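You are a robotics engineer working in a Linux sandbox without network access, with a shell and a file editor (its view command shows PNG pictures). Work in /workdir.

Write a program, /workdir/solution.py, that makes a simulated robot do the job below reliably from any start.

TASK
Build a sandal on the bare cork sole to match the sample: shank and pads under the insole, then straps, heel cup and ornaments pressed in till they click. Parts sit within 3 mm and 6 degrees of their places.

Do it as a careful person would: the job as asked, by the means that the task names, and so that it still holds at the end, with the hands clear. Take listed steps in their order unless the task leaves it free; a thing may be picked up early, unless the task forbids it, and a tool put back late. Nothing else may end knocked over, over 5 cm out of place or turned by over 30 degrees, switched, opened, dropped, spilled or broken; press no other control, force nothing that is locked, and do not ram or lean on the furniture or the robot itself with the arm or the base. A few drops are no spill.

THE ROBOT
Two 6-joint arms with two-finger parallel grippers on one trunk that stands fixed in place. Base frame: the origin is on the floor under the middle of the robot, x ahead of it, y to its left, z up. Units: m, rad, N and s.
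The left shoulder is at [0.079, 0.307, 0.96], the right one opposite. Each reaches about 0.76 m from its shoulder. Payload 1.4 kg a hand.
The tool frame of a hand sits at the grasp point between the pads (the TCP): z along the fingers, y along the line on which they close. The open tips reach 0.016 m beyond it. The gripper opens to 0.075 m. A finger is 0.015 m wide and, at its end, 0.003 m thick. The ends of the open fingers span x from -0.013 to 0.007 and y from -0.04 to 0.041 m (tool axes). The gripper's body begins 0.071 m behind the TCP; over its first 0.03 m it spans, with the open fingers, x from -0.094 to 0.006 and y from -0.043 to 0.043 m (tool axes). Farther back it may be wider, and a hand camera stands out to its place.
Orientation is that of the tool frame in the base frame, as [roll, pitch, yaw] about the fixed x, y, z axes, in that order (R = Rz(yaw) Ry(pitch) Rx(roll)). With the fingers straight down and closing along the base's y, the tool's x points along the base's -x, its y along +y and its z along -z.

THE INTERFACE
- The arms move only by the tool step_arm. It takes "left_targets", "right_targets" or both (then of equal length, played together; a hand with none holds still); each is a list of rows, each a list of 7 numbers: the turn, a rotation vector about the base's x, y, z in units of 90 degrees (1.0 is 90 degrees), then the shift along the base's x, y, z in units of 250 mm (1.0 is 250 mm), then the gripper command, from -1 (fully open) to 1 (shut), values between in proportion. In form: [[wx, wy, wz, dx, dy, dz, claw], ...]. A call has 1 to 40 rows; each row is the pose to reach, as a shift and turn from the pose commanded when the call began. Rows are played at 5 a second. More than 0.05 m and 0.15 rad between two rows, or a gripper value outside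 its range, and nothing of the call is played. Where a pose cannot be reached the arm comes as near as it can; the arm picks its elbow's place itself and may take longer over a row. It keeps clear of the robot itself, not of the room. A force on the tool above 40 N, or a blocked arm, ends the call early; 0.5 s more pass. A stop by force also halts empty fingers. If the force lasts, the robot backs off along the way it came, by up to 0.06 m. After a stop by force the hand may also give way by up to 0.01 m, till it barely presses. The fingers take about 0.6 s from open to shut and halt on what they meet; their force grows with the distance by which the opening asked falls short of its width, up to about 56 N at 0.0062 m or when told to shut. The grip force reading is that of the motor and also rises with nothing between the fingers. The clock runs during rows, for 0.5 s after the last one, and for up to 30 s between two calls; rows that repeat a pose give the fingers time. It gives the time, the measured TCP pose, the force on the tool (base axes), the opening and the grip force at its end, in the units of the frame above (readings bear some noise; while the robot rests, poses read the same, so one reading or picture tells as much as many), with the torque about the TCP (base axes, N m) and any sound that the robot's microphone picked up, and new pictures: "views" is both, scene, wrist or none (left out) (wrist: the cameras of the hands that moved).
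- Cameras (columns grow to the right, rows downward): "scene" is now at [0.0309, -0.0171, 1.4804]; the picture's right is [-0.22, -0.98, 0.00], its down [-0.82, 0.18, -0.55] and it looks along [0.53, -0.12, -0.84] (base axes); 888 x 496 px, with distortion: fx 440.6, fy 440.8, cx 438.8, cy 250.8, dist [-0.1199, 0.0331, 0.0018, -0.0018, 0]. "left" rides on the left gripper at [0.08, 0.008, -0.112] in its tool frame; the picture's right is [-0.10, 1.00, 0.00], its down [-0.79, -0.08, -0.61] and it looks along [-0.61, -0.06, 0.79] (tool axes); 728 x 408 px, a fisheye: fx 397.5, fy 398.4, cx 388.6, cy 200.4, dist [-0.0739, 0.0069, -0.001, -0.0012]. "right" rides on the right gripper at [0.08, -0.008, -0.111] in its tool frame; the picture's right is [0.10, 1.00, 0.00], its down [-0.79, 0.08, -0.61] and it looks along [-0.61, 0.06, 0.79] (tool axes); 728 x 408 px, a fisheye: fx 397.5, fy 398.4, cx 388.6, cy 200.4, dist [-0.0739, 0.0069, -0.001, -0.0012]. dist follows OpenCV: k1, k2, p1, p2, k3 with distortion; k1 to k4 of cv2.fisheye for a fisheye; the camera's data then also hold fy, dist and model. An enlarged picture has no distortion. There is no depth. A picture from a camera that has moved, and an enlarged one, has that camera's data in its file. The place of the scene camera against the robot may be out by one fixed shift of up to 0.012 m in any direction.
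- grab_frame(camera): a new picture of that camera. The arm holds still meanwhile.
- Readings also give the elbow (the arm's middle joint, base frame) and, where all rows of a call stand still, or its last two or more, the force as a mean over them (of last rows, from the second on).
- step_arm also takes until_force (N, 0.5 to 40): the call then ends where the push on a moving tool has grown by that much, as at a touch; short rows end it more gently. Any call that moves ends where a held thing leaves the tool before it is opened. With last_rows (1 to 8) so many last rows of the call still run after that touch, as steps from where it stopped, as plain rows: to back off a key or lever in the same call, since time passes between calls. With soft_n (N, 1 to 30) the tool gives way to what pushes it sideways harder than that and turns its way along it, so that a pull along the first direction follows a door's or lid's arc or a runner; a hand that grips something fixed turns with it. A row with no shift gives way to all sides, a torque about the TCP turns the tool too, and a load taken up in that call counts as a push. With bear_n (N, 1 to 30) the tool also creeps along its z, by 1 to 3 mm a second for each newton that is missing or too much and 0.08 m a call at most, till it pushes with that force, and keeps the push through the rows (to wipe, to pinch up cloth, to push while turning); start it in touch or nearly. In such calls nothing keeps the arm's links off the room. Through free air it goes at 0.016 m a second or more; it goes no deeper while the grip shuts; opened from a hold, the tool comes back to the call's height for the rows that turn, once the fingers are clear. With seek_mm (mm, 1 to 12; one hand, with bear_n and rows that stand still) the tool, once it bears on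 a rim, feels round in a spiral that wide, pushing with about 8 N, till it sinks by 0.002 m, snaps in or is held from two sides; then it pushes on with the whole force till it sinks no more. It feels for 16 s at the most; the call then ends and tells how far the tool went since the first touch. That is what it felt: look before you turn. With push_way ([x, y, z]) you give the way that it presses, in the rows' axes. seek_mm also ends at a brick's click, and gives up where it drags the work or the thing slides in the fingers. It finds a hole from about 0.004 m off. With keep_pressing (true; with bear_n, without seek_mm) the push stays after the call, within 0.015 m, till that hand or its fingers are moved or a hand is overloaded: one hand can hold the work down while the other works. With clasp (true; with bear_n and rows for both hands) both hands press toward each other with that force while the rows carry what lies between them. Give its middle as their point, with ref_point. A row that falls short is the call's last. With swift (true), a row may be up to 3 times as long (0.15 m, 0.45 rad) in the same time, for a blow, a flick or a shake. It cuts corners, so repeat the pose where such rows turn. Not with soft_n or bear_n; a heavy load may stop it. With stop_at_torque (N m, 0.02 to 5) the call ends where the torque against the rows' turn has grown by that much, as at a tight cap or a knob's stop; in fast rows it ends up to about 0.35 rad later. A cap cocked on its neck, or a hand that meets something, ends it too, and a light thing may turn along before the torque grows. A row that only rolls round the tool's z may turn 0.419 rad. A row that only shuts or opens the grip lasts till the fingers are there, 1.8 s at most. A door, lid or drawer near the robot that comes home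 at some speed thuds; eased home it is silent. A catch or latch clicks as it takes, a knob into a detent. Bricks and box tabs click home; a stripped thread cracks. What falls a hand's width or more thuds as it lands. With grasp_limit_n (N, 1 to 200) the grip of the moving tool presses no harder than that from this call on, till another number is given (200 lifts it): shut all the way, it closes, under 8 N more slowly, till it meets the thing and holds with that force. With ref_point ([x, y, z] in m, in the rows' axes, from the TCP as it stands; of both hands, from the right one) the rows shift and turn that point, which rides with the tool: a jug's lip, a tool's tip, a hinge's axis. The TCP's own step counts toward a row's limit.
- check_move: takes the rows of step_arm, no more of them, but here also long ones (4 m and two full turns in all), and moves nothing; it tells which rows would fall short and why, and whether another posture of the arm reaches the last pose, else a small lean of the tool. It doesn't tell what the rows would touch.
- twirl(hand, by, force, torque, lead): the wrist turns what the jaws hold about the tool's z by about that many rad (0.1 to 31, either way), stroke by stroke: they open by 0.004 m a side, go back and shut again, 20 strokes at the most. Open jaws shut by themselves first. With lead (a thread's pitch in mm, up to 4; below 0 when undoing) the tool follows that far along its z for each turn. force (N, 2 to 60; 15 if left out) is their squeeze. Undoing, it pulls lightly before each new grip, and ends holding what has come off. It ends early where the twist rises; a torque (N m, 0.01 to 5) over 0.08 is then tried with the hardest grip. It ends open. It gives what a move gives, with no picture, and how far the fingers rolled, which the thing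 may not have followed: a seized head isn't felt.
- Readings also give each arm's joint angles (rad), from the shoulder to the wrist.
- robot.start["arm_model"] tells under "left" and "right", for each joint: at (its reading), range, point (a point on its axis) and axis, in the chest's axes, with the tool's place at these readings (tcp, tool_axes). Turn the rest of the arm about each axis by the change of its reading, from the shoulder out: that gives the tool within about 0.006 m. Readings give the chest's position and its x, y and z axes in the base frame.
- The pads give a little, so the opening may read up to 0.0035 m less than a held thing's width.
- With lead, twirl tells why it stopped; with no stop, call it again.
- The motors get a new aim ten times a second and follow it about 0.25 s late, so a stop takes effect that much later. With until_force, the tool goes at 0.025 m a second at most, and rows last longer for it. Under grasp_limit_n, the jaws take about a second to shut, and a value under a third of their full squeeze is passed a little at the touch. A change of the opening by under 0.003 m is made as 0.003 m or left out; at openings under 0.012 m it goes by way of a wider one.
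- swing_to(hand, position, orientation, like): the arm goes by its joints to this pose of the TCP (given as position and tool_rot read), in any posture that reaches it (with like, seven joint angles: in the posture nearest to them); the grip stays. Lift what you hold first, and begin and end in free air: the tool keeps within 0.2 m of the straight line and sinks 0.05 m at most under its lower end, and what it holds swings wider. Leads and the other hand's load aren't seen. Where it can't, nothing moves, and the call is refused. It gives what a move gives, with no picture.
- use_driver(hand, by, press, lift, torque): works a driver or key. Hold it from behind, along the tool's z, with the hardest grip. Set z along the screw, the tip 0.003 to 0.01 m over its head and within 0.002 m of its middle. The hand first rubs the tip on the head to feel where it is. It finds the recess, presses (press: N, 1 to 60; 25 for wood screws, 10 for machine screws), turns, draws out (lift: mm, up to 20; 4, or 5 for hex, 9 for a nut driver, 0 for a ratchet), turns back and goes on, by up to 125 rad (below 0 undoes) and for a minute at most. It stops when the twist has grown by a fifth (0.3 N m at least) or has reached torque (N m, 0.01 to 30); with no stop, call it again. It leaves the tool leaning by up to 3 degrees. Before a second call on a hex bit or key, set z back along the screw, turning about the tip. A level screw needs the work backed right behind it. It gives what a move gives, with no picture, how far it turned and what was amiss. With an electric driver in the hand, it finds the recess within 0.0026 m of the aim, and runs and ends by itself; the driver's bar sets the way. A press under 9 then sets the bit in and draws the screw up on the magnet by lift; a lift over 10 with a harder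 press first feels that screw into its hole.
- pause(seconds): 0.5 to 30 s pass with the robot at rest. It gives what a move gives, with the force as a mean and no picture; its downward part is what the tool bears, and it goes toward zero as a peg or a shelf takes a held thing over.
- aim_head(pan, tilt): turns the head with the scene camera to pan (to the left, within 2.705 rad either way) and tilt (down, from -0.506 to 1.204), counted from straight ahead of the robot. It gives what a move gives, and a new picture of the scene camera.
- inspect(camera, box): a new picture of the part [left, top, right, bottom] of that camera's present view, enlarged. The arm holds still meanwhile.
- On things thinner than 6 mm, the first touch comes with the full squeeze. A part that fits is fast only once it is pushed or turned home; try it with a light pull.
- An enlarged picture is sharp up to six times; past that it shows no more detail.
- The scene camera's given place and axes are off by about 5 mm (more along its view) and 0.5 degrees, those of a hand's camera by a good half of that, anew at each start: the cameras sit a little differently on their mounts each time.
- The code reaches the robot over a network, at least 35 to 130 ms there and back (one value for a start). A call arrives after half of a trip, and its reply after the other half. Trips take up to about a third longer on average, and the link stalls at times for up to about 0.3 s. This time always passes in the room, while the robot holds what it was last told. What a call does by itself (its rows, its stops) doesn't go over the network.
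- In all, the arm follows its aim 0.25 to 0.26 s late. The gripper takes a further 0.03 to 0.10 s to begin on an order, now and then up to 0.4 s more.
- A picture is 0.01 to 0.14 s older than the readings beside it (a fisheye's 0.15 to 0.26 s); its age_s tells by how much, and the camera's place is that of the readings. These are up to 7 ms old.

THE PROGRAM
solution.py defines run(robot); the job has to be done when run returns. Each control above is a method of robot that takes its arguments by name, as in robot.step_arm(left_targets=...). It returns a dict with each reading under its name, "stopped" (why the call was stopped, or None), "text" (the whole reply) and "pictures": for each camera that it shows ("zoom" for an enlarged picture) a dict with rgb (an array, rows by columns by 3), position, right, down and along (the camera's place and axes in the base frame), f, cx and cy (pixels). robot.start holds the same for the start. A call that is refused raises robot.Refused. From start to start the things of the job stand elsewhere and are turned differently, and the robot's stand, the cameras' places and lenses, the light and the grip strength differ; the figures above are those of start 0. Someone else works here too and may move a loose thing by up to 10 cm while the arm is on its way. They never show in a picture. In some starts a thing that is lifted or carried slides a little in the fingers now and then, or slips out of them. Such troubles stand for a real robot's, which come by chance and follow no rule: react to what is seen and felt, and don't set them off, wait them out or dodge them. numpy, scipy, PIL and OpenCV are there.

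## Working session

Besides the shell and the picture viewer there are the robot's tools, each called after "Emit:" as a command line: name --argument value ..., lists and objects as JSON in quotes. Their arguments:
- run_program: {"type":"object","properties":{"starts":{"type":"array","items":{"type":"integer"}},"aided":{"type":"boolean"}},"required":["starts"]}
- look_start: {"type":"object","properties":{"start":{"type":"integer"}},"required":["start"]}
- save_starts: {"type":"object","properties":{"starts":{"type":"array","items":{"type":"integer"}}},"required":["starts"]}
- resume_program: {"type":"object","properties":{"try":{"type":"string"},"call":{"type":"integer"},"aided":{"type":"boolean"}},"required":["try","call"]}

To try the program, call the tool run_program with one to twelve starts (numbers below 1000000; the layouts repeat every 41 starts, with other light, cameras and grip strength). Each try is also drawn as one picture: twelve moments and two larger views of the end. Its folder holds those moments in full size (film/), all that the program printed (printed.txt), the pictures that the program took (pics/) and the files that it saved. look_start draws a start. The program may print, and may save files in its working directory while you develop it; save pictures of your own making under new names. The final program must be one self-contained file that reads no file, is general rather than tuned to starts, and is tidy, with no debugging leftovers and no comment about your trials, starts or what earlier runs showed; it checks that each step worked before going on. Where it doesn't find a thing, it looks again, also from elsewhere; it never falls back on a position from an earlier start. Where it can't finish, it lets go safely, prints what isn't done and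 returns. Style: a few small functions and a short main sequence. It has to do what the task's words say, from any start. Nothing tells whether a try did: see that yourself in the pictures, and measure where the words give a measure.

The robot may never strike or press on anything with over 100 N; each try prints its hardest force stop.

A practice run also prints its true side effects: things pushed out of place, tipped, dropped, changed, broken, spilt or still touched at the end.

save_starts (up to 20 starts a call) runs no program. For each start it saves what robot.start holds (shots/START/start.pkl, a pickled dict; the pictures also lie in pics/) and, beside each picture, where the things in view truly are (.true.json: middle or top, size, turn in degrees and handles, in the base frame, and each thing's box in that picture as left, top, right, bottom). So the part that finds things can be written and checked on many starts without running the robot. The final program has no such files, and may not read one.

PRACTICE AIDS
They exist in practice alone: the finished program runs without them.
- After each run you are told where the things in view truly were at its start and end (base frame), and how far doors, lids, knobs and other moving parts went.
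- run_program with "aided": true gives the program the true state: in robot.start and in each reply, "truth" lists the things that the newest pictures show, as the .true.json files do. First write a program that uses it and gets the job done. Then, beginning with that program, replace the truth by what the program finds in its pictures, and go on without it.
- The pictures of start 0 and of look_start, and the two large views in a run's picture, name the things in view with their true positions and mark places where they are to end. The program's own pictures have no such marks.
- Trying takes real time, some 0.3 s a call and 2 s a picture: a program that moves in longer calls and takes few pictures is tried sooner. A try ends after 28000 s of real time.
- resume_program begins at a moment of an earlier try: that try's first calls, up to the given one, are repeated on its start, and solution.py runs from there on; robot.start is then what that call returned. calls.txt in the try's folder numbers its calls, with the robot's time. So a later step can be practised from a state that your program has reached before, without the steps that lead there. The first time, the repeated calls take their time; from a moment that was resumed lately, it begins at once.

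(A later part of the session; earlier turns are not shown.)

```bash
cd /workdir; cat src/10_geom.py src/20_models.py src/30_vision.py
```

```text
import contextlib
import copy
import functools
import itertools

import cv2
import numpy as np
from scipy import ndimage, sparse
from scipy.interpolate import CubicSpline
from scipy.optimize import least_squares
from scipy.spatial.transform import Rotation

MM = 0.001
UP = np.array([0.0, 0.0, 1.0])


# ---------------------------------------------------------------- geometry

def turn(axis, angle):
    """Rotation matrices about axis 0, 1 or 2."""
    angle = np.asarray(angle, float)
    i, j = (axis + 1) % 3, (axis + 2) % 3
    R = np.zeros(angle.shape + (3, 3))
    R[..., axis, axis] = 1
    R[..., i, i] = R[..., j, j] = np.cos(angle)
    R[..., j, i] = np.sin(angle)
    R[..., i, j] = -np.sin(angle)
    return R


def pose(R=np.eye(3), p=(0, 0, 0)):
    R, p = np.asarray(R, float), np.asarray(p, float)
    T = np.zeros(np.broadcast_shapes(R.shape[:-2], p.shape[:-1]) + (4, 4))
    T[..., :3, :3], T[..., :3, 3], T[..., 3, 3] = R, p, 1
    return T


def shift(*p):
    return pose(p=np.ravel(p))


def inv(T):
    Rt = T[..., :3, :3].swapaxes(-1, -2)
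    return pose(Rt, -(Rt @ T[..., :3, 3:])[..., 0])


def apply(T, points):
    return points @ T[..., :3, :3].swapaxes(-1, -2) + T[..., None, :3, 3]


def unit(v):
    return v / (np.linalg.norm(v, axis=-1, keepdims=True) + 1e-12)


def few(points):
    return points[::max(1, len(points) // 150)]


def rotvec(R):
    return Rotation.from_matrix(R[..., :3, :3]).as_rotvec()


def gap(A, B):
    """Shift and turn (6 numbers, in the parent's axes) that take pose B to pose A."""
    return np.r_[A[:3, 3] - B[:3, 3], rotvec(A[:3, :3] @ B[:3, :3].T)]


def nudged(T, d):
    return pose(Rotation.from_rotvec(d[3:]).as_matrix() @ T[:3, :3], T[:3, 3] + d[:3])


# ---------------------------------------------------------------- solids

TABLE, LEATHER, CORK, PIT, BLACK, BEIGE, WOOD, GOLD, SILVER, STEEL, BLUE, GREEN, FINGER, SHADE, CARD, THREAD = range(16)
TONES = np.array([
    (0, 0, 0), (-0.26, 0.52, 0.21), (-0.12, 0.29, 0.21), (-0.2, 0.29, 0.2), (-0.47, 0.1, 0.02), (0.04, 0.08, 0.08),
    (-0.15, 0.24, 0.2), (-0.16, 0.28, 0.65), (-0.02, -0.05, -0.1), (-0.08, -0.07, -0.14), (-0.11, -0.84, -0.5),
    (-0.14, -0.58, 0.54), (-0.36, -0.04, -0.13), (-0.41, 0.52, 0.29), (0.11, -0.035, -0.07), (0.05, 0.03, 0)], np.float32)


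def area_vector(loop):
    return np.cross(loop, np.roll(loop, -1, axis=0)).sum(0) / 2


def loft(rings, material, caps=True):
    """Faces of the solid that runs through these rings of points (mm)."""
    rings = np.asarray(rings, float)
    sides = np.stack([rings[:-1], np.roll(rings[:-1], -1, 1), np.roll(rings[1:], -1, 1), rings[1:]], 2)
    loops = list(sides.reshape(-1, 4, 3)) + [rings[0][::-1], rings[-1]]
    way = 1 if sum(area_vector(loop) @ loop.mean(0) for loop in loops) > 0 else -1
    return [(material, [loop[::way]]) for loop in (loops if caps else loops[:-2])]


def level(outline, z):
    return np.c_[outline, np.full(len(outline), z)]


def prism(outline, low, high, material, caps=True):
    return loft([level(outline, low), level(outline, high)], material, caps)


def pit(outline, low, high, material):
    """Walls of a hollow."""
    return [(material, [loop[::-1]]) for _, (loop,) in prism(outline, low, high, material, caps=False)]


def flat(outline, z, material, holes=()):
    loop = level(outline, z)
    return [(material, [loop[::1 if area_vector(loop)[2] > 0 else -1]] + [level(h, z) for h in holes])]


def oblong(w, h, x=0, y=0, r=0, steps=4):
    corners = np.array([[1, 1], [-1, 1], [-1, -1], [1, -1]]) * [w / 2 - r, h / 2 - r] + [x, y]
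    if not r:
        return corners
    a = (np.arange(4)[:, None] + np.linspace(0, 1, steps + 1)) * np.pi / 2
    return (corners[:, None] + r * np.stack([np.cos(a), np.sin(a)], -1)).reshape(-1, 2)


def circle(r, x=0, y=0, n=24):
    a = np.arange(n) * 2 * np.pi / n
    return np.c_[x + r * np.cos(a), y + r * np.sin(a)]


def lathe(profile, material, n=24, x=0):
    return loft([level(circle(r, x, 0, n), z) for r, z in profile], material)


def curve(points, count):
    """A smooth line through the points."""
    run = np.r_[0, np.cumsum(np.linalg.norm(np.diff(points, axis=0), axis=1))]
    return CubicSpline(run, points)(np.interp(np.linspace(0, len(run) - 1, count), np.arange(len(run)), run))


def moved(faces, T):
    return [(m, [loop @ T[:3, :3].T + T[:3, 3] / MM for loop in loops]) for m, loops in faces]


def loop_normals(loop):
    return unit(np.roll(loop, -1, 0) - np.roll(loop, 1, 0))[:, ::-1] * [1, -1]


def normals_of(line):
    d = unit(np.gradient(line[:, :2], axis=0))
    return np.c_[d[:, 1], -d[:, 0]]


class Solid:
    """Flat faces with their colours, and the edges where they meet."""

    def __init__(self, faces):
        self.faces = faces
        self.material = np.array([m for m, _ in faces])
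        self.normal = unit(np.array([area_vector(loops[0]) for _, loops in faces]))
        self.anchor = np.array([loops[0].mean(0) for _, loops in faces]) * MM
        loops = [(f, loop) for f, (_, ls) in enumerate(faces) for loop in ls]
        ends = np.concatenate([np.stack([loop, np.roll(loop, -1, 0)], 1) for _, loop in loops])
        owner = np.concatenate([np.full(len(loop), f) for f, loop in loops])
        ids = np.unique(ends.reshape(-1, 3).round(4) + 0.0, axis=0, return_inverse=True)[1].reshape(-1, 2)
        _, self.first, edge = np.unique(np.sort(ids, 1), axis=0, return_index=True, return_inverse=True)
        self.ends = ends[self.first] * MM
        self.sides = np.stack([owner[self.first]] * 2, 1)
        self.sides[edge.ravel(), 1] = owner
        self.rims = sparse.csr_matrix((np.ones(len(owner), np.float32), (owner, edge.ravel())))
        a, b = self.sides.T
        self.sharp = (a == b) | (self.material[a] != self.material[b]) | ((self.normal[a] * self.normal[b]).sum(1) < 0.8)
        self.points = np.unique(self.ends.reshape(-1, 3), axis=0)
        self.low, self.high = self.points.min(0), self.points.max(0)
        self.middle = (self.low + self.high) / 2
        self.radius = np.linalg.norm(self.points - self.middle, axis=1).max()

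    def skin(self):
        """Points on the surface, about a millimetre apart, and their materials."""
        points, materials = [], []
        for (material, loops), n in zip(self.faces, self.normal):
            u = unit(loops[0][1] - loops[0][0])
            axes = np.stack([u, np.cross(n, u)])
            plane = [(loop - loops[0][0]) @ axes.T for loop in loops]
            low, size = plane[0].min(0), np.ptp(plane[0], axis=0) + 1e-6
            cells = np.ceil(size).astype(int)
            mask = cv2.fillPoly(np.zeros(cells[::-1] + 1, np.uint8),
                                [np.rint((p - low) / size * cells).astype(np.int32) for p in plane], 1)
            points.append((np.argwhere(mask)[:, ::-1] * size / cells + low) @ axes + loops[0][0])
            materials.append(np.full(len(points[-1]), material))
        points = np.concatenate(points)
        keep = np.unique(np.rint(points / 0.9).astype(int) @ [1, 1000, 1000000], return_index=True)[1]
        return points[keep] * MM, np.concatenate(materials)[keep]

    def hit(self, T, rays):
        """Depth and face met by each ray (x, y at depth 1) of a camera in whose frame this lies at T."""
        depth, face = np.full(len(rays), np.inf), np.full(len(rays), -1)
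        ends = apply(T, self.ends)
        if ends[..., 2].max() < 0.02:
            return depth, face
        ends = (ends[..., :2] / np.maximum(ends[..., 2:], 0.005)).astype(np.float32)
        near = np.flatnonzero(((rays >= ends.min((0, 1))) & (rays <= ends.max((0, 1)))).all(1))
        (x0, y0), (x1, y1) = ends.transpose(1, 2, 0)[..., None]
        x, y = rays[near].T.astype(np.float32)
        crossed = ((y0 > y) != (y1 > y)) & (((x1 - x0) * (y - y0) > (y1 - y0) * (x - x0)) == (y1 > y0))
        normal = self.normal @ T[:3, :3].T
        offset = (normal * apply(T, self.anchor)).sum(1)
        front = np.flatnonzero(offset < 0)
        f, r = np.nonzero((self.rims[front] @ crossed.astype(np.float32)).astype(np.int8) & 1)
        f, r = front[f], near[r]
        z = np.abs(offset[f] / ((normal[f, :2] * rays[r]).sum(1) + normal[f, 2] + 1e-12))
        order = np.argsort(-z)
        depth[r[order]], face[r[order]] = z[order], f[order]
        return depth, face


# ---------------------------------------------------------------- the things, measured in mm

TOP, FLOOR, TAB, STUD_PIN, BUCKLE_PIN = 34.0, 31.1, 9.5, 5.6, 3.9
OUTLINE = curve(np.array([
    (-0.7, -127.8), (-17.9, -122.3), (-26.6, -115.2), (-33.3, -104.1), (-37.2, -87.1), (-39.5, -59.7),
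    (-41.7, -30.8), (-45.9, -1.4), (-48.9, 26.0), (-48.6, 48.6), (-44.4, 71.7), (-37.4, 91.2), (-27.2, 107.4),
    (-15.2, 119.1), (-3.3, 125.3), (8.7, 127.0), (18.4, 125.1), (28.0, 118.5), (37.1, 106.7), (44.6, 89.0),
    (48.3, 68.9), (49.0, 44.9), (45.8, 20.4), (40.3, -9.2), (37.3, -34.7), (37.0, -63.7), (35.6, -88.6),
    (31.9, -104.3), (25.2, -115.3), (16.5, -122.4), (-0.7, -127.8)]), 91)[:-1]
SLOTS = {"heel cup": (-0.78, -82.0, 32.23, 10), "instep strap": (-2.0, -22.5, 34.94, 20),
         "wide strap": (-1.6, 29.7, 41.95, 28), "toe strap": (2.39, 73.8, 39.95, 12)}
POCKETS = {"shank": (oblong(14, 90), -1.62, -17.57, 6), "heel pad": (circle(17.85, n=32), -0.61, -90.86, 9),
           "forefoot pad": (oblong(52, 30, r=12), 0.38, 53.74, 9)}
ARCHES = {
    "toe strap": [(40.0, 9.5), (38.9, 16.3), (35.6, 22.1), (29.9, 27.0), (21.6, 30.7), (11.6, 33.1), (0, 34.0)],
    "wide strap": [(42.0, 9.5), (40.8, 23.1), (37.6, 33.5), (32.2, 41.7), (24.2, 47.5), (13.7, 50.6), (0, 51.8)],
    "instep strap": [(35.0, 9.5), (34.3, 29.3), (32.0, 46.4), (28.1, 59.8), (25.6, 64.7), (22.5, 68.6),
                     (18.7, 71.2), (14.2, 72.9), (0, 74.0)]}
STITCHES = {"toe strap": (24, 4.44), "wide strap": (31, 4.37), "instep strap": (37, 4.22)}
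CUP_MIDDLE = 24
CUP_WALL = [(32.7, 46.9, 27.7), (31.9, 37.1, 37.0), (30.5, 27.8, 43.7), (28.0, 19.4, 48.6), (23.3, 11.6, 52.6),
            (16.2, 5.1, 55.4), (7.4, 1.3, 56.9), (0, -0.1, 57.3)]


def mirrored(half):
    half = np.array(half, float)
    other = half[-2::-1].copy()
    other[:, 0] *= -1
    return np.r_[half, other]


def inset(by, from_slots):
    """The sole's outline drawn in by so much, with a notch where a slot comes near."""
    line = OUTLINE + by * loop_normals(OUTLINE)
    for x, y, half, width in SLOTS.values():
        ends = y + np.array([-1, 1]) * (width / 2 + 3 + from_slots)
        for side, end in itertools.product((-1, 1), ends):
            after = np.roll(line, -1, 0)
            i = np.flatnonzero(((line[:, 1] > end) != (after[:, 1] > end)) & (line[:, 0] * side > 0))[0]
            cuts = [line[i] + (after[i] - line[i]) * (end + d - line[i, 1]) / (after[i, 1] - line[i, 1])
                    for d in (0.01 * side, -0.01 * side)]
            if abs(cuts[0][0] - x) > half - 2 - from_slots:
                line = np.insert(line, i + 1, cuts, axis=0)
        beside = (line[:, 1] > ends[0]) & (line[:, 1] < ends[1])
        line[beside, 0] = x + np.clip(line[beside, 0] - x, 2 + from_slots - half, half - 2 - from_slots)
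    return line


def sole_faces():
    slots = [oblong(10.8, 3.8, -0.75, -122.4)]
    slots += [oblong(3.8, width + 0.8, x + side * half, y) for x, y, half, width in SLOTS.values() for side in (-1, 1)]
    pockets = [(shape * (1 + 1.15 / np.ptp(shape, axis=0)) + [x, y], FLOOR - depth)
               for shape, x, y, depth in POCKETS.values()]
    recess = inset(8.6, 0)
    faces = prism(OUTLINE, 0, 5.1, BLACK, False) + prism(OUTLINE, 5.1, 31, CORK, False)
    faces += prism(OUTLINE, 31, TOP, LEATHER, False) + flat(OUTLINE, TOP, LEATHER, [recess] + slots)
    faces += pit(recess, FLOOR, TOP, SHADE) + flat(recess, FLOOR, CORK, [shape for shape, _ in pockets])
    for slot in slots:
        faces += pit(slot, 24, TOP, SHADE) + flat(slot, 24, SHADE)
    for shape, low in pockets:
        faces += pit(shape, low, FLOOR, PIT) + flat(shape, low, PIT)
    return faces


def pad_faces(name, material):
    shape, _, _, depth = POCKETS[name]
    return loft([level(shape - by * loop_normals(shape), z) for by, z in ((0.9, 0), (0, 0.9), (0, depth - 0.9), (0.9, depth))], material)


def tab_faces(width, x, y=0.0, angle=0.0):
    rings = [level(oblong(1.2, width - 2.8), 0), level(oblong(3, width), 2), level(oblong(3, width), TAB - 0.001)]
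    return moved(loft(rings, LEATHER), pose(turn(2, angle), [x * MM, y * MM, 0]))


def arch_of(name):
    line = curve(mirrored(ARCHES[name]), 2 * len(mirrored(ARCHES[name])) - 1)
    normals = normals_of(line)
    normals[[0, -1]] = (1, 0), (-1, 0)
    return line, normals


def strap_faces(name):
    width, (line, normals) = SLOTS[name][3], arch_of(name)
    rings = [[(x + i * nx * 1.48, j * (width / 2 + 2.95), z + i * nz * 1.48) for i, j in oblong(2, 2)]
             for (x, z), (nx, nz) in zip(line, normals)]
    return loft(rings, LEATHER) + tab_faces(width, line[0, 0]) + tab_faces(width, -line[0, 0])


def stitch_faces(name):
    (count, pitch), line = STITCHES[name], curve(mirrored(ARCHES[name]), 400)
    line += 1.55 * normals_of(line)
    run = np.r_[0, np.cumsum(np.linalg.norm(np.diff(line, axis=0), axis=1))]
    along, across = oblong(2.5, 0.9).T
    at = run[-1] / 2 + pitch * (np.arange(count)[:, None] - (count - 1) / 2) + along
    return [(THREAD, [np.c_[x, side * (SLOTS[name][3] / 2 + 0.8) - across, z]])
            for x, z in zip(*(np.interp(at, run, v) for v in line.T)) for side in (-1, 1)]


def cup_faces():
    wall = curve(mirrored(CUP_WALL), 29)
    rings = [[(*(point[:2] + i * normal * 1.37), z) for i, z in ((1, TAB), (-1, TAB), (-1, point[2]), (1, point[2]))]
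             for point, normal in zip(wall, normals_of(wall))]
    return loft(rings, LEATHER) + tab_faces(10, 32.23, 40.5) + tab_faces(10, -32.23, 40.5) + tab_faces(10, 0, 0, np.pi / 2)


def stud_faces(radius, dome, pin, material):
    cap = [(dome * np.cos(a), 10.66 + 4 * np.sin(a)) for a in np.radians([0, 25, 50, 72])]
    return (lathe([(pin - 1.05, 0), (pin, 1.7), (pin, STUD_PIN - 0.001)], material, 12)
            + lathe([(radius, STUD_PIN), (radius, 10.65)] + cap, material))


def buckle_faces():
    half = mirrored([(25.4, 0), (24.5, 5.4), (21.6, 8.55), (16.0, 11.0), (9.6, 12.0), (0, 10.85)])
    line, section = curve(np.r_[half, -half[1:]], 41)[:-1], mirrored([(2.26, 0), (2.43, 0.75), (2.1, 2.2), (1.2, 3.2), (0, 3.5)])
    plan = line[:, None] + section[:, :1] * loop_normals(line)[:, None]
    rings = np.dstack([plan, 3.8 + section[:, 1] - 4.1 * (plan[..., 0] / 25) ** 2])
    faces = loft(np.r_[rings, rings[:1]], GOLD, False) + prism(oblong(21.65, 10.8), BUCKLE_PIN, 6.3, GOLD)
    faces += prism(oblong(6.9, 18), BUCKLE_PIN + 0.1, 6.55, GOLD)
    faces += sum((flat(oblong(20, 2.4, 0, y, 1.1, 2), 6.6, STEEL) for y in (-3.73, 0, 3.73)), [])
    return faces + sum((lathe([(0.1, 0), (1.35, 1.3), (0.85, 1.35), (0.85, BUCKLE_PIN - 0.01)], STEEL, 8, x) for x in (-7, 7)), [])


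def stand_faces():
    posts = prism(circle(6, 0, 7, 12), 6.01, 18, WOOD) + prism(circle(5, 0, 45, 12), 6.01, 18, WOOD)
    return prism(oblong(50, 150), 0, 6, WOOD) + prism(oblong(18, 64, 0, -38), 6.01, 18, WOOD) + posts


def sign_faces():
    card = np.array([(-19.5, -45, 2), (-1.1, -45, 48), (-1.1, 45, 48), (-19.5, 45, 2)])
    return loft([[(-20, y, 0), (20, y, 0), (0, y, 50)] for y in (-48, 48)], WOOD) + [(CARD, [card])]


def seat(x, y, z):
    return shift(x * MM, y * MM, z * MM)


def on_strap(name, pin):
    return SEATS[name] @ seat(0, 0, ARCHES[name][-1][1] + 1.5 - pin)


SEATS = {name: seat(x, y, FLOOR - depth) for name, (_, x, y, depth) in POCKETS.items()}
SEATS["insole"] = seat(0, 0, FLOOR)
SEATS.update({name: seat(*SLOTS[name][:2], TOP - TAB) for name in ARCHES})
SEATS["heel cup"] = seat(-0.77, -122.4, TOP - TAB)
CARRIERS = {"small stud": "toe strap", "buckle": "wide strap", "large stud": "instep strap"}
INLAYS, UPPERS = (*POCKETS, "insole"), (*ARCHES, "heel cup")
PINS = {"small stud": STUD_PIN, "buckle": BUCKLE_PIN, "large stud": STUD_PIN}
SEATS.update({name: on_strap(strap, PINS[name]) for name, strap in CARRIERS.items()})

FACES = {"shank": prism(POCKETS["shank"][0], 0, 6, STEEL), "heel pad": pad_faces("heel pad", BLUE),
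         "forefoot pad": pad_faces("forefoot pad", GREEN)}
FACES.update({name: strap_faces(name) for name in ARCHES})
FACES.update({
    "sole": sole_faces(), "insole": prism(inset(9.6, 1), 0, 4, BEIGE), "heel cup": cup_faces(),
    "small stud": stud_faces(7, 5.1, 2.1, GOLD), "large stud": stud_faces(11, 8, 3, SILVER), "buckle": buckle_faces(),
    "stand": stand_faces(), "block": prism(oblong(50, 30), 0, 12, WOOD), "rest": prism(oblong(30, 220), 0, 14, WOOD),
    "sign": sign_faces()})


@functools.lru_cache(maxsize=20)
def sandal(parts):
    """The sole with these parts in their places."""
    shown = [name for name in parts if name not in POCKETS or "insole" not in parts]
    return Solid(FACES["sole"] + [face for name in shown for face in moved(FACES[name], SEATS[name])])


FACES["sample"] = [(m, [loop[::-1] * [-1, 1, 1] for loop in loops]) for m, loops in sandal(tuple(SEATS)).faces]
SOLIDS = {name: Solid(faces) for name, faces in FACES.items()}
CLOSE_UP = {**SOLIDS, **{name: Solid(FACES[name] + stitch_faces(name)) for name in ARCHES}}

FINGER_RINGS = [(16, 4.2, -3.8, 0.1, 1.8), (15.5, 6, -5.4, 0.1, 2.7), (2, 6, -17.7, 0.1, 5.2), (-11.4, 6.1, -29.9, 0.9, 7.6),
                (-24.3, 6.2, -41, 1.6, 12.9), (-47.6, 6.3, -63, 3, 22.6), (-62, 6.4, -90, 3.6, 25)]


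def tips(opening):
    """Corners of the pads' ends in the tool frame; they reach a little beyond what shows of the fingers."""
    return np.array([(x, y * (opening / 2 + 3), 17.2) for x in (-7.7, 7.7) for y in (-1, 1)]) * MM


@functools.lru_cache(maxsize=40)
def fingers(opening):
    """Both fingers in the tool frame, at this opening in mm."""
    return Solid(sum((loft([[(x, side * (opening / 2 + y), z)
                             for x, y in ((front, inner), (front, outer), (back, min(outer, inner + 3)), (back, inner))]
                            for z, front, back, inner, outer in FINGER_RINGS], FINGER) for side in (-1, 1)), []))


# ---------------------------------------------------------------- seeing

def tone(rgb):
    """Brightness, redness and yellowness, such that light and colour cast only add to them."""
    r, g, b = np.moveaxis(np.log(np.asarray(rgb, np.float32) + 6), -1, 0)
    return np.stack([0.35 * (r + g + b) / 3, 1.3 * (r - g), 0.9 * (g - b)], -1).astype(np.float32)


def sample(image, pixels):
    x, y = np.moveaxis(pixels.astype(np.float32), -1, 0)
    return cv2.remap(image, x, y, cv2.INTER_LINEAR, borderMode=cv2.BORDER_REPLICATE)


def raw_pixels(lens, points):
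    """Where points in a camera's frame show in its distorted picture."""
    r = np.linalg.norm(points[:, :2], axis=1, keepdims=True) + 1e-9
    out = np.arctan2(r, points[:, 2:]) if lens["model"] == "fisheye" else r / points[:, 2:]
    return lens["f"] * out * (1 + lens["dist"][0] * out ** 2 + lens["dist"][1] * out ** 4) * points[:, :2] / r + [lens["cx"], lens["cy"]]


class Picture:
    """A picture without distortion and its camera's pose in some frame."""

    def __init__(self, shot, T=None):
        self.T = pose(np.c_[shot["right"], shot["down"], shot["along"]], shot["position"]) if T is None else T
        self.f, self.centre = shot["f"], np.array([shot["cx"], shot["cy"]]) - 0.5
        self.rgb = np.asarray(shot["rgb"])
        self.size = np.array(self.rgb.shape[1::-1])
        self.blurs = {}

    def placed(self, T):
        other = copy.copy(self)
        other.T = T
        return other

    def scale(self, point):
        """Pixels to a metre at this point."""
        return self.f / ((point - self.T[:3, 3]) @ self.T[:3, 2])

    def tones(self, blur):
        if blur not in self.blurs:
            self.blurs[blur] = tone(cv2.GaussianBlur(self.rgb.astype(np.float32), (0, 0), blur))
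        return self.blurs[blur]

    def pixels(self, points):
        local = (points - self.T[:3, 3]) @ self.T[:3, :3]
        return local[..., :2] / np.maximum(local[..., 2:], 1e-3) * self.f + self.centre

    def shows(self, points, margin=0):
        pixels = self.pixels(points)
        return ((pixels > margin) & (pixels < self.size - margin)).all(-1)

    def read(self, pixels, blur):
        return sample(self.tones(blur), pixels)


class Outline:
    """Points on the visible edges of a solid, with the change of tone to be expected across each."""

    def __init__(self, picture, solid, T, others=(), count=400):
        view = inv(picture.T)
        local = view @ T
        front = ((inv(local)[:3, 3] - solid.anchor) * solid.normal).sum(1) > 0
        a, b = front[solid.sides.T]
        edges = np.flatnonzero((a != b) | (a & solid.sharp))
        ends = picture.pixels(apply(T, solid.ends[edges]))
        along = ends[:, 1] - ends[:, 0]
        shown = ((ends.max(1) > 0) & (ends.min(1) < picture.size)).all(1)
        run = np.r_[0, np.cumsum(np.minimum(np.linalg.norm(along, axis=1), 1000) * shown + 1e-9)]
        at = (np.arange(count) + (0.5 + 0.618 * np.arange(count)) % 1) / count * run[-1]
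        k = np.maximum(np.searchsorted(run, at) - 1, 0)
        edge, part = edges[k], (at - run[k]) / (run[k + 1] - run[k])
        points = solid.ends[edge, 0] + part[:, None] * (solid.ends[edge, 1] - solid.ends[edge, 0])
        depth, pixels = apply(local, points)[:, 2], picture.pixels(apply(T, points))
        normal = unit(along[k])[:, ::-1] * [1, -1]
        rays = (np.r_[pixels - 0.05 * normal, pixels + 0.05 * normal] - picture.centre) / picture.f
        z, face = solid.hit(local, rays)
        own = face >= 0
        material = np.where(own, solid.material[face], TABLE)
        for other, place in others:
            z2, face2 = other.hit(view @ place, rays)
            nearer = z2 < z
            z[nearer], material[nearer], own[nearer] = z2[nearer], other.material[face2[nearer]], False
        z, own, material, face = (v.reshape(2, -1) for v in (z, own, material, face))
        on = own & ((np.abs(z - depth) < 0.6 * MM) | (face[..., None] == solid.sides[edge]).any(-1))
        smooth = on.all(0) & (material[0] == material[1]) & (solid.normal[face].prod(0).sum(1) > 0.8)
        keep = on.any(0) & (on | (z > depth - 0.6 * MM)).all(0) & ~smooth & picture.shows(apply(T, points), 3) & (depth > 0.02)
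        self.edge, self.part, self.points, self.normal = edge[keep], part[keep], points[keep], normal[keep]
        self.pixels, self.material, self.on = pixels[keep], material[:, keep], on[:, keep]
        self.change = TONES[self.material[1]] - TONES[self.material[0]]
        self.plain = np.linalg.norm(self.change, axis=1) < 0.05
        self.change[self.plain] = [0.1, 0, 0]
        self.spacing = run[-1] / count

    def strength(self, step):
        """How well steps of tone, one set for each point, agree with those expected: 0 to 1."""
        shape = (-1,) + (1,) * (step.ndim - 2)
        size = np.linalg.norm(self.change, axis=1).reshape(shape)
        seen = np.einsum("n...k,nk->n...", step, unit(self.change).astype(np.float32))
        seen = np.where(self.plain.reshape(shape), np.abs(step[..., 0]), seen)
        return np.maximum(seen, 0) / (np.abs(seen) + 0.25 * size + 0.03)

    def measure(self, picture, reach):
        """Offset of the best edge within reach (pixels) along each point's normal, and its strength."""
        blur = 0.8 if reach < 10 else 1.5
        stride = max(0.5, reach / 16)
        s = np.arange(-reach, reach + 0.01, stride)
        line = self.pixels[:, None] + s[:, None] * self.normal[:, None]
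        n, t = self.normal[:, None], self.normal[:, None, ::-1] * [1, -1]
        step = sum(picture.read(line + 1.3 * blur * n + k * t, blur) - picture.read(line - 1.3 * blur * n + k * t, blur)
                   for k in (-1.5, 0, 1.5)) / 3
        power = self.strength(step)
        peak = (power[:, 1:-1] >= power[:, :-2]) & (power[:, 1:-1] > power[:, 2:])
        best = np.argmax(peak * power[:, 1:-1] * (1 - 0.35 * (s[1:-1] / reach) ** 2), axis=1)
        rows = np.arange(len(best))
        a, b, c = (power[rows, best + i] for i in range(3))
        offset = s[best + 1] + stride * np.clip(0.5 * (a - c) / np.minimum(a - 2 * b + c, -1e-6), -1, 1)
        return offset, b * peak[rows, best]


def slopes(picture, outline, T):
    """Pixels by which each outline point moves along its normal for a nudge of the pose T."""
    world = apply(T, outline.points)
    local = (world - picture.T[:3, 3]) @ picture.T[:3, :3]
    n = outline.normal
    g = np.c_[n, -(n * local[:, :2]).sum(1) / local[:, 2]] * (picture.f / local[:, 2:]) @ picture.T[:3, :3].T
    return np.c_[g, np.cross(world - T[:3, 3], g)]


def slide(picture, outline, reach):
    """The shift in the picture, up to reach pixels, at which the outline fits best, and how well."""
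    stride = max(1.5, reach / 20)
    s = np.arange(-reach, reach + 0.01, stride)
    grid = np.stack(np.meshgrid(s, s), -1).reshape(-1, 2)
    blur = round(0.7 * stride * 2) / 2
    at, n = outline.pixels[:, None] + grid, 1.5 * blur * outline.normal[:, None]
    power = outline.strength(picture.read(at + n, blur) - picture.read(at - n, blur))
    weight = np.where(outline.plain, 0.3, 1.0)
    score = weight @ power / weight.sum() * (1 - 0.1 * (grid ** 2).sum(1) / reach ** 2)
    return grid[score.argmax()], score.max()


def swung(picture, solid, T, reach, others=()):
    """The pose T, swung about the camera by up to reach metres to where the solid's outline fits best."""
    outline = Outline(picture, solid, T, others, 250)
    if len(outline.points) < 15:
        return T
    eye, middle = picture.T[:3, 3], apply(T, outline.points).mean(0)
    step = picture.T[:3, :2] @ slide(picture, outline, reach * picture.scale(middle))[0] / picture.scale(middle)
    R = Rotation.align_vectors([middle + step - eye], [middle - eye])[0].as_matrix()
    return pose(R, eye - R @ eye) @ T


def belief(T, pivot, spread):
    """Information on the pose T, from spreads of its shift and turn along and about the axes of a pivot."""
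    back, arm = pivot[:3, :3].T, pivot[:3, 3] - T[:3, 3]
    A = np.block([[back, back @ np.cross(np.eye(3), arm).T], [0 * back, back]]) / np.array(spread)[:, None]
    return A.T @ A


class Fit:
    """The pose of a solid that best explains the edges in some pictures, given a guess and its spread."""

    def __init__(self, views, solid, guess, spread, reaches=(16, 8, 4, 3), start=None, count=500):
        self.T = guess if start is None else start
        prior = np.diag(1 / np.square(spread)) if np.ndim(spread) == 1 else spread
        self.quality, self.info, self.seen = 0.0, prior, 0
        for reach in reaches:
            outlines = [(p, Outline(p, solid, self.T, others, count)) for p, others in views]
            outlines = [(p, o) for p, o in outlines if len(o.points)]
            if sum(len(o.points) for _, o in outlines) < 15:
                self.quality = 0.0
                return
            J = np.concatenate([slopes(p, o, self.T) for p, o in outlines])
            offset, power = np.concatenate([o.measure(p, reach) for p, o in outlines], axis=1)
            plain = np.concatenate([o.plain for _, o in outlines])
            density = np.concatenate([np.full(len(o.points), min(1, o.spacing / 12)) for _, o in outlines])
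            trust = np.clip(power / 0.6, 0, 1) ** 2 * np.where(plain, 0.3, 1) * density
            d, pull = np.zeros(6), gap(guess, self.T)
            for scale in reach * np.geomspace(0.6, 0.2, 6):
                w = trust / (1 + ((offset - J @ d) / scale) ** 2) ** 2 / (0.7 * scale) ** 2
                self.info = J.T @ (w[:, None] * J) + prior
                d = np.linalg.solve(self.info, J.T @ (w * offset) + prior @ pull)
            self.T = nudged(self.T, d)
            good = (np.abs(offset - J @ d) < reach / 2) & (power > 0.3)
            self.quality, self.seen = np.average(good, weights=np.where(plain, 0.1, 1)), len(good)
```

```bash
cd /workdir; cat src/40_find.py src/50_arm.py
```

```text
# ---------------------------------------------------------------- finding things on the table

TABLE_Z, TABLE_SIZE = 0.74, np.array([0.42, 1.2])
TILTS = {"shank": (0,), "toe strap": (0, 90), "wide strap": (0, 90), "instep strap": (0, 90), "heel cup": (0, 90),
         "small stud": (0, 42, 90, 180), "large stud": (0, 30, 90, 180), "buckle": (0, 180)}
SUPPORTS = {"shank": ("block", 0.012), "insole": ("rest", 0.014), "buckle": ("stand", 0.018)}
ROUND = ("heel pad", "small stud", "large stud")
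SEARCH_ORDER = (("sole",), ("sample",), ("insole", "buckle", "shank", "heel pad", "forefoot pad"), ("stand",), ("sign",),
                ("heel cup", *ARCHES), ("large stud", "small stud"))
REVERSIBLE = ("shank", "forefoot pad", "buckle", *ARCHES)


def lying(name, tilt, x=0.0, y=0.0, yaw=0.0, level=0.0):
    """Pose of a thing that rests, tilted by so many degrees, with its middle over (x, y)."""
    solid, R = SOLIDS[name], turn(0, np.radians(tilt))
    base = np.r_[(R @ solid.middle)[:2], (solid.points @ R[2]).min()]
    return pose(turn(2, yaw), [x, y, TABLE_Z + level]) @ pose(R, -base)


def middle_of(name, T):
    return apply(T, SOLIDS[name].middle[None])[..., 0, :]


def settled(name, T):
    """The resting pose that is nearest to T."""
    x, y, z = middle_of(name, T)
    tilt = np.degrees(np.arccos(np.clip(T[2, 2], -1, 1)))
    tilt = min(TILTS.get(name, (0,)), key=lambda t: abs(t - tilt))
    yaw = np.arctan2(T[1, 0], T[0, 0]) if tilt % 180 == 0 else np.arctan2(T[0, 2], -T[1, 2])
    return min((lying(name, tilt, x, y, yaw, level) for level in levels_of(name)), key=lambda P: abs(middle_of(name, P)[2] - z))


def twins_of(name):
    """Turns that leave a part looking the same."""
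    count = 24 if name in ROUND else 2 if name in REVERSIBLE else 1
    return pose(turn(2, np.arange(count) * 2 * np.pi / count))


def levels_of(name):
    return (SUPPORTS[name][1], 0.0) if name in SUPPORTS else (0.0,)


def yaws_of(name, tilt, step):
    if name in ROUND and tilt % 180 == 0:
        return np.zeros(1)
    return np.arange(0, np.pi if name in REVERSIBLE and tilt % 180 == 0 else 2 * np.pi, np.radians(step))


def top_view(shots, size=0.0006):
    """One picture, looking straight down, from several that were taken from the same place."""
    first = Picture(shots[0])
    eye, R = first.T[:3, 3], np.array([[0, -1, 0], [-1, 0, 0], [0, 0, -1.0]])
    f, centre = (eye[2] - TABLE_Z) / size, (np.array([0.9, 0.92]) - eye[1::-1]) / size
    rgb = np.zeros((int(0.82 / size), int(1.7 / size), 3), np.uint8)
    back = np.linalg.inv([[f, 0, centre[0] - 0.5], [0, f, centre[1] - 0.5], [0, 0, 1]])
    for p in map(Picture, shots):
        warp = np.array([[p.f, 0, p.centre[0]], [0, p.f, p.centre[1]], [0, 0, 1]]) @ p.T[:3, :3].T @ R @ back
        cv2.warpPerspective(p.rgb, warp, rgb.shape[1::-1], rgb, cv2.INTER_LINEAR | cv2.WARP_INVERSE_MAP,
                            cv2.BORDER_TRANSPARENT)
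    return Picture({"rgb": rgb, "f": f, "cx": centre[0], "cy": centre[1]}, pose(R, eye))


def ground(picture, pixels, height=TABLE_Z):
    """Where the rays of these pixels come down to that height."""
    rays = np.concatenate([(pixels - picture.centre) / picture.f, np.ones(pixels.shape[:-1] + (1,))], -1)
    rays = rays @ picture.T[:3, :3].T
    return picture.T[:3, 3] + rays * (height - picture.T[2, 3]) / np.minimum(rays[..., 2:], -1e-3)


def find_table(view):
    """Near right and far left corner of the table's top."""
    step = 0.004
    grid = np.stack(np.meshgrid(np.arange(0.1, 0.92, step), np.arange(-0.9, 1.0, step), [TABLE_Z], indexing="ij"), -1)[:, :, 0]
    tones = view.read(view.pixels(grid), 1.5)
    central = (np.abs(grid[..., 0] - 0.48) < 0.1) & (np.abs(grid[..., 1]) < 0.4)
    off = np.linalg.norm((tones - np.median(tones[central], axis=0)) * [0.2, 1, 1], axis=-1)
    deep, wide = np.rint(TABLE_SIZE / step).astype(int)
    weights = np.repeat([-4, 0, 1, 4], [8, 3, deep - 8, 8])[:, None] * np.ones(wide)
    sums = cv2.matchTemplate(np.exp(-(off / 0.06) ** 2).astype(np.float32), weights.astype(np.float32), cv2.TM_CCORR)
    row, column = np.unravel_index(sums.argmax(), sums.shape)
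    light = np.median(tones[:, column:column + wide, 0], axis=1)
    near_far = np.clip(row + 11 + deep + np.arange(-4, 12), 0, len(light) - 1)
    shadow = near_far[(light - ndimage.median_filter(light, 7))[near_far].argmin()]
    corner = np.array([grid[shadow, 0, 0] - step - TABLE_SIZE[0], grid[0, column, 1]])
    return np.array([corner, corner + TABLE_SIZE])


class Finder:
    """Finds resting things in one picture by their colours, and checks them by their edges."""

    def __init__(self, picture, table, lean=0.01):
        self.picture, self.others, self.spread = picture, [], [0.01, 0.01, lean / 5, lean, lean, 0.2]
        self.shrink = max(1, round(0.0012 * picture.f / (picture.T[2, 3] - TABLE_Z)))
        tones = picture.tones(0.8)[::self.shrink, ::self.shrink]
        spots = ground(picture, np.indices(tones.shape[1::-1]).T * self.shrink)[..., :2]
        on_table = ((spots > table[0]) & (spots < table[1])).all(-1)
        self.open = ((spots > table[0]) & (spots < table[1] + [0.07, 0.02])).all(-1).astype(np.float32)
        self.tones = tones - np.median(tones[on_table], axis=0)
        self.on_table, self.matches = on_table, {}

    def match(self, material):
        """How much each pixel is like this material: 1 if alike, 0 if no more so than the table."""
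        if material not in self.matches:
            weights = np.array([0.6 if material in (BLACK, CARD) else 0.25, 1, 1], np.float32)
            apart = np.linalg.norm(TONES[material] * weights)
            off = np.linalg.norm((self.tones - TONES[material]) * weights, axis=-1)
            self.matches[material] = np.clip(1.3 * (1 - off / apart), 0, 1)
        return self.matches[material] * self.open

    def pattern(self, solid, T, cells=26):
        """Pixels of a grid over the solid and the material that each shows."""
        pixels = self.picture.pixels(apply(T, solid.points))
        pitch = np.ptp(pixels, axis=0).prod() ** 0.5 / cells
        grid = np.stack(np.meshgrid(*map(np.arange, pixels.min(0) - 3 * pitch, pixels.max(0) + 3 * pitch, [pitch] * 2)), -1)
        rays = (grid.reshape(-1, 2) - self.picture.centre) / self.picture.f
        face = solid.hit(inv(self.picture.T) @ T, rays)[1].reshape(grid.shape[:2])
        ring = ndimage.binary_dilation(face >= 0, iterations=3) & ~ndimage.binary_dilation(face >= 0)
        return grid[face >= 0] / self.shrink, solid.material[face[face >= 0]], grid[ring] / self.shrink

    def guesses(self, name, solid, spots=5):
        """Likely poses of a thing, by colour alone, each with its score."""
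        centre = ground(self.picture, np.argwhere(self.on_table).mean(0)[::-1] * self.shrink)
        shares = np.bincount(self.pattern(solid, lying(name, 0, *centre[:2]))[1])
        radius = solid.radius * self.picture.f / (self.picture.T[2, 3] - TABLE_Z) / self.shrink
        maps = {m: cv2.GaussianBlur(self.match(m), (0, 0), radius / 25) for m in np.unique(solid.material)}
        own = np.max([maps[m] for m in np.flatnonzero(shares > 0.15 * shares.sum())], axis=0)
        heat = cv2.GaussianBlur(own * self.on_table, (0, 0), radius / 2.5)
        peaks = np.argwhere((heat == ndimage.maximum_filter(heat, int(radius) + 1)) & (heat > 0.03))
        steps = np.linspace(-0.6, 0.6, 17) * radius
        shifts = np.stack(np.meshgrid(steps, steps), -1).reshape(-1, 1, 2)
        found = []
        for peak in sorted(peaks, key=lambda p: -heat[tuple(p)])[:spots]:
            for tilt in (0,) if name in CARRIERS else TILTS.get(name, (0,)):
                height = middle_of(name, lying(name, tilt, level=levels_of(name)[0]))[2]
                spot = ground(self.picture, peak[::-1] * self.shrink, height)
                for yaw in yaws_of(name, tilt, 12):
                    inside, materials, ring = self.pattern(solid, lying(name, tilt, *spot[:2], yaw, levels_of(name)[0]))
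                    score = sum(sample(maps[m], inside[materials == m] + shifts).sum(1) for m in np.unique(materials))
                    score = (score - 0.7 * sample(own, ring + shifts).sum(1)) / len(inside)
                    x, y, _ = ground(self.picture, (peak[::-1] + shifts[score.argmax(), 0]) * self.shrink, height)
                    found.append((score.max(), tilt, x, y, yaw))
        return sorted(found, reverse=True)

    def check(self, solid, guess):
        return Fit([(self.picture, self.others)], solid, guess, self.spread, (12, 8, 5, 3), count=250)

    def find(self, name, solid, last):
        """A score from 0 to 1 and the best pose for a thing, which may still be where it was last."""
        if last is not None and (fit := self.check(solid, last)).quality > 0.65:
            return fit.quality, fit.T
        best = (0.0, None)
        for score, tilt, x, y, yaw in self.guesses(name, solid)[:5]:
            fit = self.check(solid, lying(name, tilt, x, y, yaw, levels_of(name)[0]))
            best = max(best, (fit.quality * min(1, score / 0.5), fit.T), key=lambda b: b[0])
        return best

    def search(self, solids, last):
        """Poses of those things that the picture shows, the large and the plainest first."""
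        poses = {}
        for group in SEARCH_ORDER:
            found = {name: self.find(name, solids[name], last.get(name)) for name in group if name in solids}
            while found and max(score for score, _ in found.values()) > 0.35:
                name = max(found, key=lambda n: found[n][0])
                poses[name] = found.pop(name)[1]
                self.explain(solids[name], poses[name])
                for other, (_, T) in found.items():
                    if T is not None and np.linalg.norm(middle_of(other, T) - middle_of(name, poses[name])) < 0.05:
                        found[other] = self.find(other, solids[other], None)
        return poses

    def explain(self, solid, T):
        """Leaves the pixels of a thing that was found out of further searches."""
        self.others.append((solid, T))
        pixels = np.rint(self.picture.pixels(apply(T, solid.skin[0])) / self.shrink).astype(int)
        pixels = pixels[((pixels >= 0) & (pixels < self.open.shape[::-1])).all(1)]
        covered = np.zeros(self.open.shape, np.uint8)
        covered[pixels[:, 1], pixels[:, 0]] = 1
        self.open[cv2.dilate(covered, np.ones((4, 4), np.uint8)) > 0] = 0


# ---------------------------------------------------------------- the arms

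UPPER_ARM, FOREARM, FOREARM_BEND, WRIST = 0.264, np.hypot(0.245, 0.06), np.arctan2(0.06, 0.245), 0.074
WRIST_TO_TCP = np.array([0.044, 0, 0.1663])
JOINT_LIMITS = np.array([[-1.7, -1.536, 0.035, -1.536, -1.536, -2.059], [1.7, 2.059, 3.054, 1.536, 1.536, 2.059]])
LAGS = np.outer([-1, 1], [5, 15, 10, 8, 8, 6]) * 1e-3
STIFFNESS = np.array([80, 80, 80, 10, 10, 10.0])
TUCKED = np.array([0, -0.55, 2.0, 1.5, 0, 0])
OPEN = 75


class Trouble(Exception):
    """A step did not go as planned."""


class Arm:
    """Joints: base yaw, shoulder, elbow, wrist pitch, wrist yaw and roll."""

    def __init__(self, side):
        self.side, self.outward = side, 1 if side == "left" else -1
        self.base = np.array([0.06, 0.3 * self.outward, 0.96])

    def chain(self, joints):
        """The tool's pose, and a point on each joint's axis, and those axes."""
        yaw, shoulder, elbow, pitch, swing, roll = np.moveaxis(joints, -1, 0)
        heading, slope = turn(2, yaw), shoulder + elbow - np.pi / 2
        rises = np.stack([0 * yaw, np.pi / 2 - shoulder, FOREARM_BEND - slope, -slope - pitch], -1)[..., None]
        links = (np.cos(rises) * heading[..., None, :, 0] + np.sin(rises) * UP) * [[0.02], [UPPER_ARM], [FOREARM], [WRIST]]
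        points = self.base + np.concatenate([0 * links[..., :1, :], links, 0 * links[..., :1, :]], -2).cumsum(-2)
        pitched = heading @ turn(1, slope + pitch)
        R = pitched @ turn(2, swing) @ turn(0, roll) @ turn(1, np.pi / 2)
        axes = np.stack([heading[..., 2], *[heading[..., 1]] * 3, pitched[..., 2], R[..., 2]], -2)
        return pose(R, points[..., 5, :] + R @ WRIST_TO_TCP), points, axes

    def forward(self, joints):
        return self.chain(joints)[0]

    def jacobian(self, joints, point):
        _, points, axes = self.chain(joints)
        return np.c_[np.cross(axes, point - points), axes].T

    def inverse(self, T):
        """Joints for a pose of the tool, and by how much they keep from their limits and the elbow from being straight."""
        R = T[..., :3, :3]
        x, y, z = np.moveaxis(T[..., :3, 3] - R @ WRIST_TO_TCP - self.base, -1, 0)
        yaw = np.arctan2(y, x)
        M = turn(2, -yaw) @ R @ turn(1, -np.pi / 2)
        down = np.arctan2(-M[..., 2, 0], M[..., 0, 0])
        r, z = np.hypot(x, y) - 0.02 - WRIST * np.cos(down), z + WRIST * np.sin(down)
        d = np.hypot(r, z)
        shoulder = np.arctan2(r, z) - np.arccos(np.clip((UPPER_ARM ** 2 + d ** 2 - FOREARM ** 2) / (2 * UPPER_ARM * d), -1, 1))
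        slope = FOREARM_BEND - np.arctan2(z - UPPER_ARM * np.cos(shoulder), r - UPPER_ARM * np.sin(shoulder))
        joints = np.stack([yaw, shoulder, slope - shoulder + np.pi / 2, down - slope,
                           np.arcsin(np.clip(M[..., 1, 0], -1, 1)), np.arctan2(-M[..., 1, 2], M[..., 1, 1])], -1)
        room = np.minimum(joints - JOINT_LIMITS[0], JOINT_LIMITS[1] - joints).min(-1)
        return joints, np.minimum(room, joints[..., 2] - FOREARM_BEND - 0.27)


class Rig:
    """The robot's controls, with the latest readings kept."""

    def __init__(self, robot):
        self.robot, self.readings, self.snaps = robot, dict(robot.start), 0

    def __call__(self, control, **arguments):
        reply = getattr(self.robot, control)(**arguments)
        self.readings.update(reply)
        self.snaps += "snap" in reply.get("heard", "")
        return reply


class Hand(Arm):
    """Moves one arm. Its joints truly stand at their readings plus offsets, which its camera finds."""

    def __init__(self, rig, side):
        super().__init__(side)
        self.rig, self.offsets, self.opening = rig, np.zeros(6), OPEN
        self.aim, self.lags = self.joints, LAGS
        self.held = self.grasp = self.seen = self.range = None
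        self.lens = rig.readings["pictures"][side]
        self.mount = inv(self.read_pose) @ Picture(self.lens).T

    def reading(self, name):
        return self.rig.readings[f"{self.side}_{name}"]

    @property
    def width(self):
        return self.reading("width") / MM

    @property
    def read_pose(self):
        return pose(Rotation.from_euler("xyz", self.reading("tool_rot")).as_matrix(), self.reading("position"))

    @property
    def joints(self):
        yaw, shoulder, _, elbow, pitch, swing, roll = self.reading("joint angles")
        rough = np.array([-yaw * self.outward, shoulder, elbow, pitch, (swing - np.pi / 2) * self.outward, -roll * self.outward])
        T, weights = self.forward(rough), np.repeat([7, 0.7], 3)
        A = self.jacobian(rough, T[:3, 3]) * weights[:, None]
        return rough + self.offsets + np.linalg.solve(A.T @ A + np.eye(6), A.T @ (weights * gap(self.read_pose, T)))

    @property
    def tool(self):
        return self.forward(self.joints)

    @property
    def hold(self):
        """The held part's pose in the tool frame: as it was seen, but at the range from the camera that was felt."""
        ray = middle_of(self.held, self.seen) - self.mount[:3, 3]
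        return shift(unit(ray) * self.range - ray) @ self.seen if self.range else self.seen

    def synchronise(self):
        """Makes the commanded pose a known one."""
        T = self.read_pose
        self.rig("swing_to", hand=self.side, position=T[:3, 3].tolist(), orientation=list(self.reading("tool_rot")))
        self.aim = self.inverse(T)[0]

    def play(self, path, **options):
        """Commands these joint positions, one a row; tells whether the call ran to its end."""
        for first in range(0, len(path), 20):
            aims = np.clip(np.array(path[first:first + 20]) - self.offsets, *JOINT_LIMITS)
            start, claw = self.forward(self.aim), 1 - 2 * self.opening / OPEN
            steps = [gap(T, start) for T in self.forward(aims)]
            rows = [np.r_[d[3:] / (np.pi / 2), d[:3] / 0.25, claw].tolist() for d in steps]
            if self.rig("step_arm", **{f"{self.side}_targets": rows}, **options)["stopped"]:
                self.aim = self.joints - self.offsets
                return False
            self.aim = aims[-1]
        return True

    def rows_to(self, corners, pace):
        """Joint positions along straight lines from the present aim through these, at most pace metres apart."""
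        path = [self.aim + self.offsets]
        for corner in corners:
            line = np.linspace(path[-1], corner, 21)
            steps = np.array([gap(a, b) for a, b in itertools.pairwise(self.forward(line))])
            size = np.maximum(np.linalg.norm(steps[:, :3], axis=1), np.linalg.norm(steps[:, 3:], axis=1) * 0.32).max()
            path += list(np.linspace(path[-1], corner, int(20 * size / pace) + 2)[1:])
        return path[1:]

    def go(self, *corners, pace=0.04, free=True):
        """Moves through these joint positions, aiming past the last for a moment by as much as the joints trail."""
        sense = np.clip((corners[-1] - (corners[-2] if len(corners) > 1 else self.joints)) / 0.001, -1, 1)
        shares = (1 + np.outer([-1, 1], sense)) / 2
        path = self.rows_to([*corners[:-1], corners[-1] + (shares * self.lags).sum(0)], pace)
        if not self.play(path + path[-1:] * 2 + [corners[-1] + self.lags.mean(0)]):
            raise Trouble("the arm was stopped")
        short = (corners[-1] - self.joints) * np.abs(sense) * free
        self.lags = np.clip(self.lags + (0.3 + 0.4 * shares) * short, LAGS - 0.014, LAGS + 0.014)

    def reach(self, *tools, free=True):
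        """Moves the tool through these poses nearby."""
        self.go(*self.inverse(np.array(tools))[0], pace=0.01 if free else 0.004, free=free)

    def grip(self, opening, **options):
        self.opening = opening
        return self.play([self.aim + self.offsets] * 2, **options)

    def push(self, tool, point, force, rows=2):
        """Aims so far past a pose of the tool that it bears with this force on a point."""
        joints = self.inverse(tool)[0]
        aim = joints + self.lags.mean(0) + np.array(force) @ self.jacobian(joints, point)[:3] / STIFFNESS
        self.play(list(np.linspace(self.aim + self.offsets, aim, rows + 1)[1:]) + [aim] * 2)

    def look(self, points):
        """An enlarged picture that takes in these points, as far as they lie in the clear part of the view."""
        eye = self.tool @ self.mount
        pixels = np.clip(raw_pixels(self.lens, apply(inv(eye), points)), (120, 15), (660, 300))
        low, high = pixels.min(0) - 14, pixels.max(0) + 14
        side = np.clip((high - low).max(), 130, 400)
        corner = np.clip((low + high - side) / 2, 0, np.array(self.lens["rgb"].shape[1::-1]) - side)
        shot = self.rig("inspect", camera=self.side, box=np.r_[corner, corner + side].astype(int).tolist())["pictures"]["zoom"]
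        return Picture(shot, eye)
```

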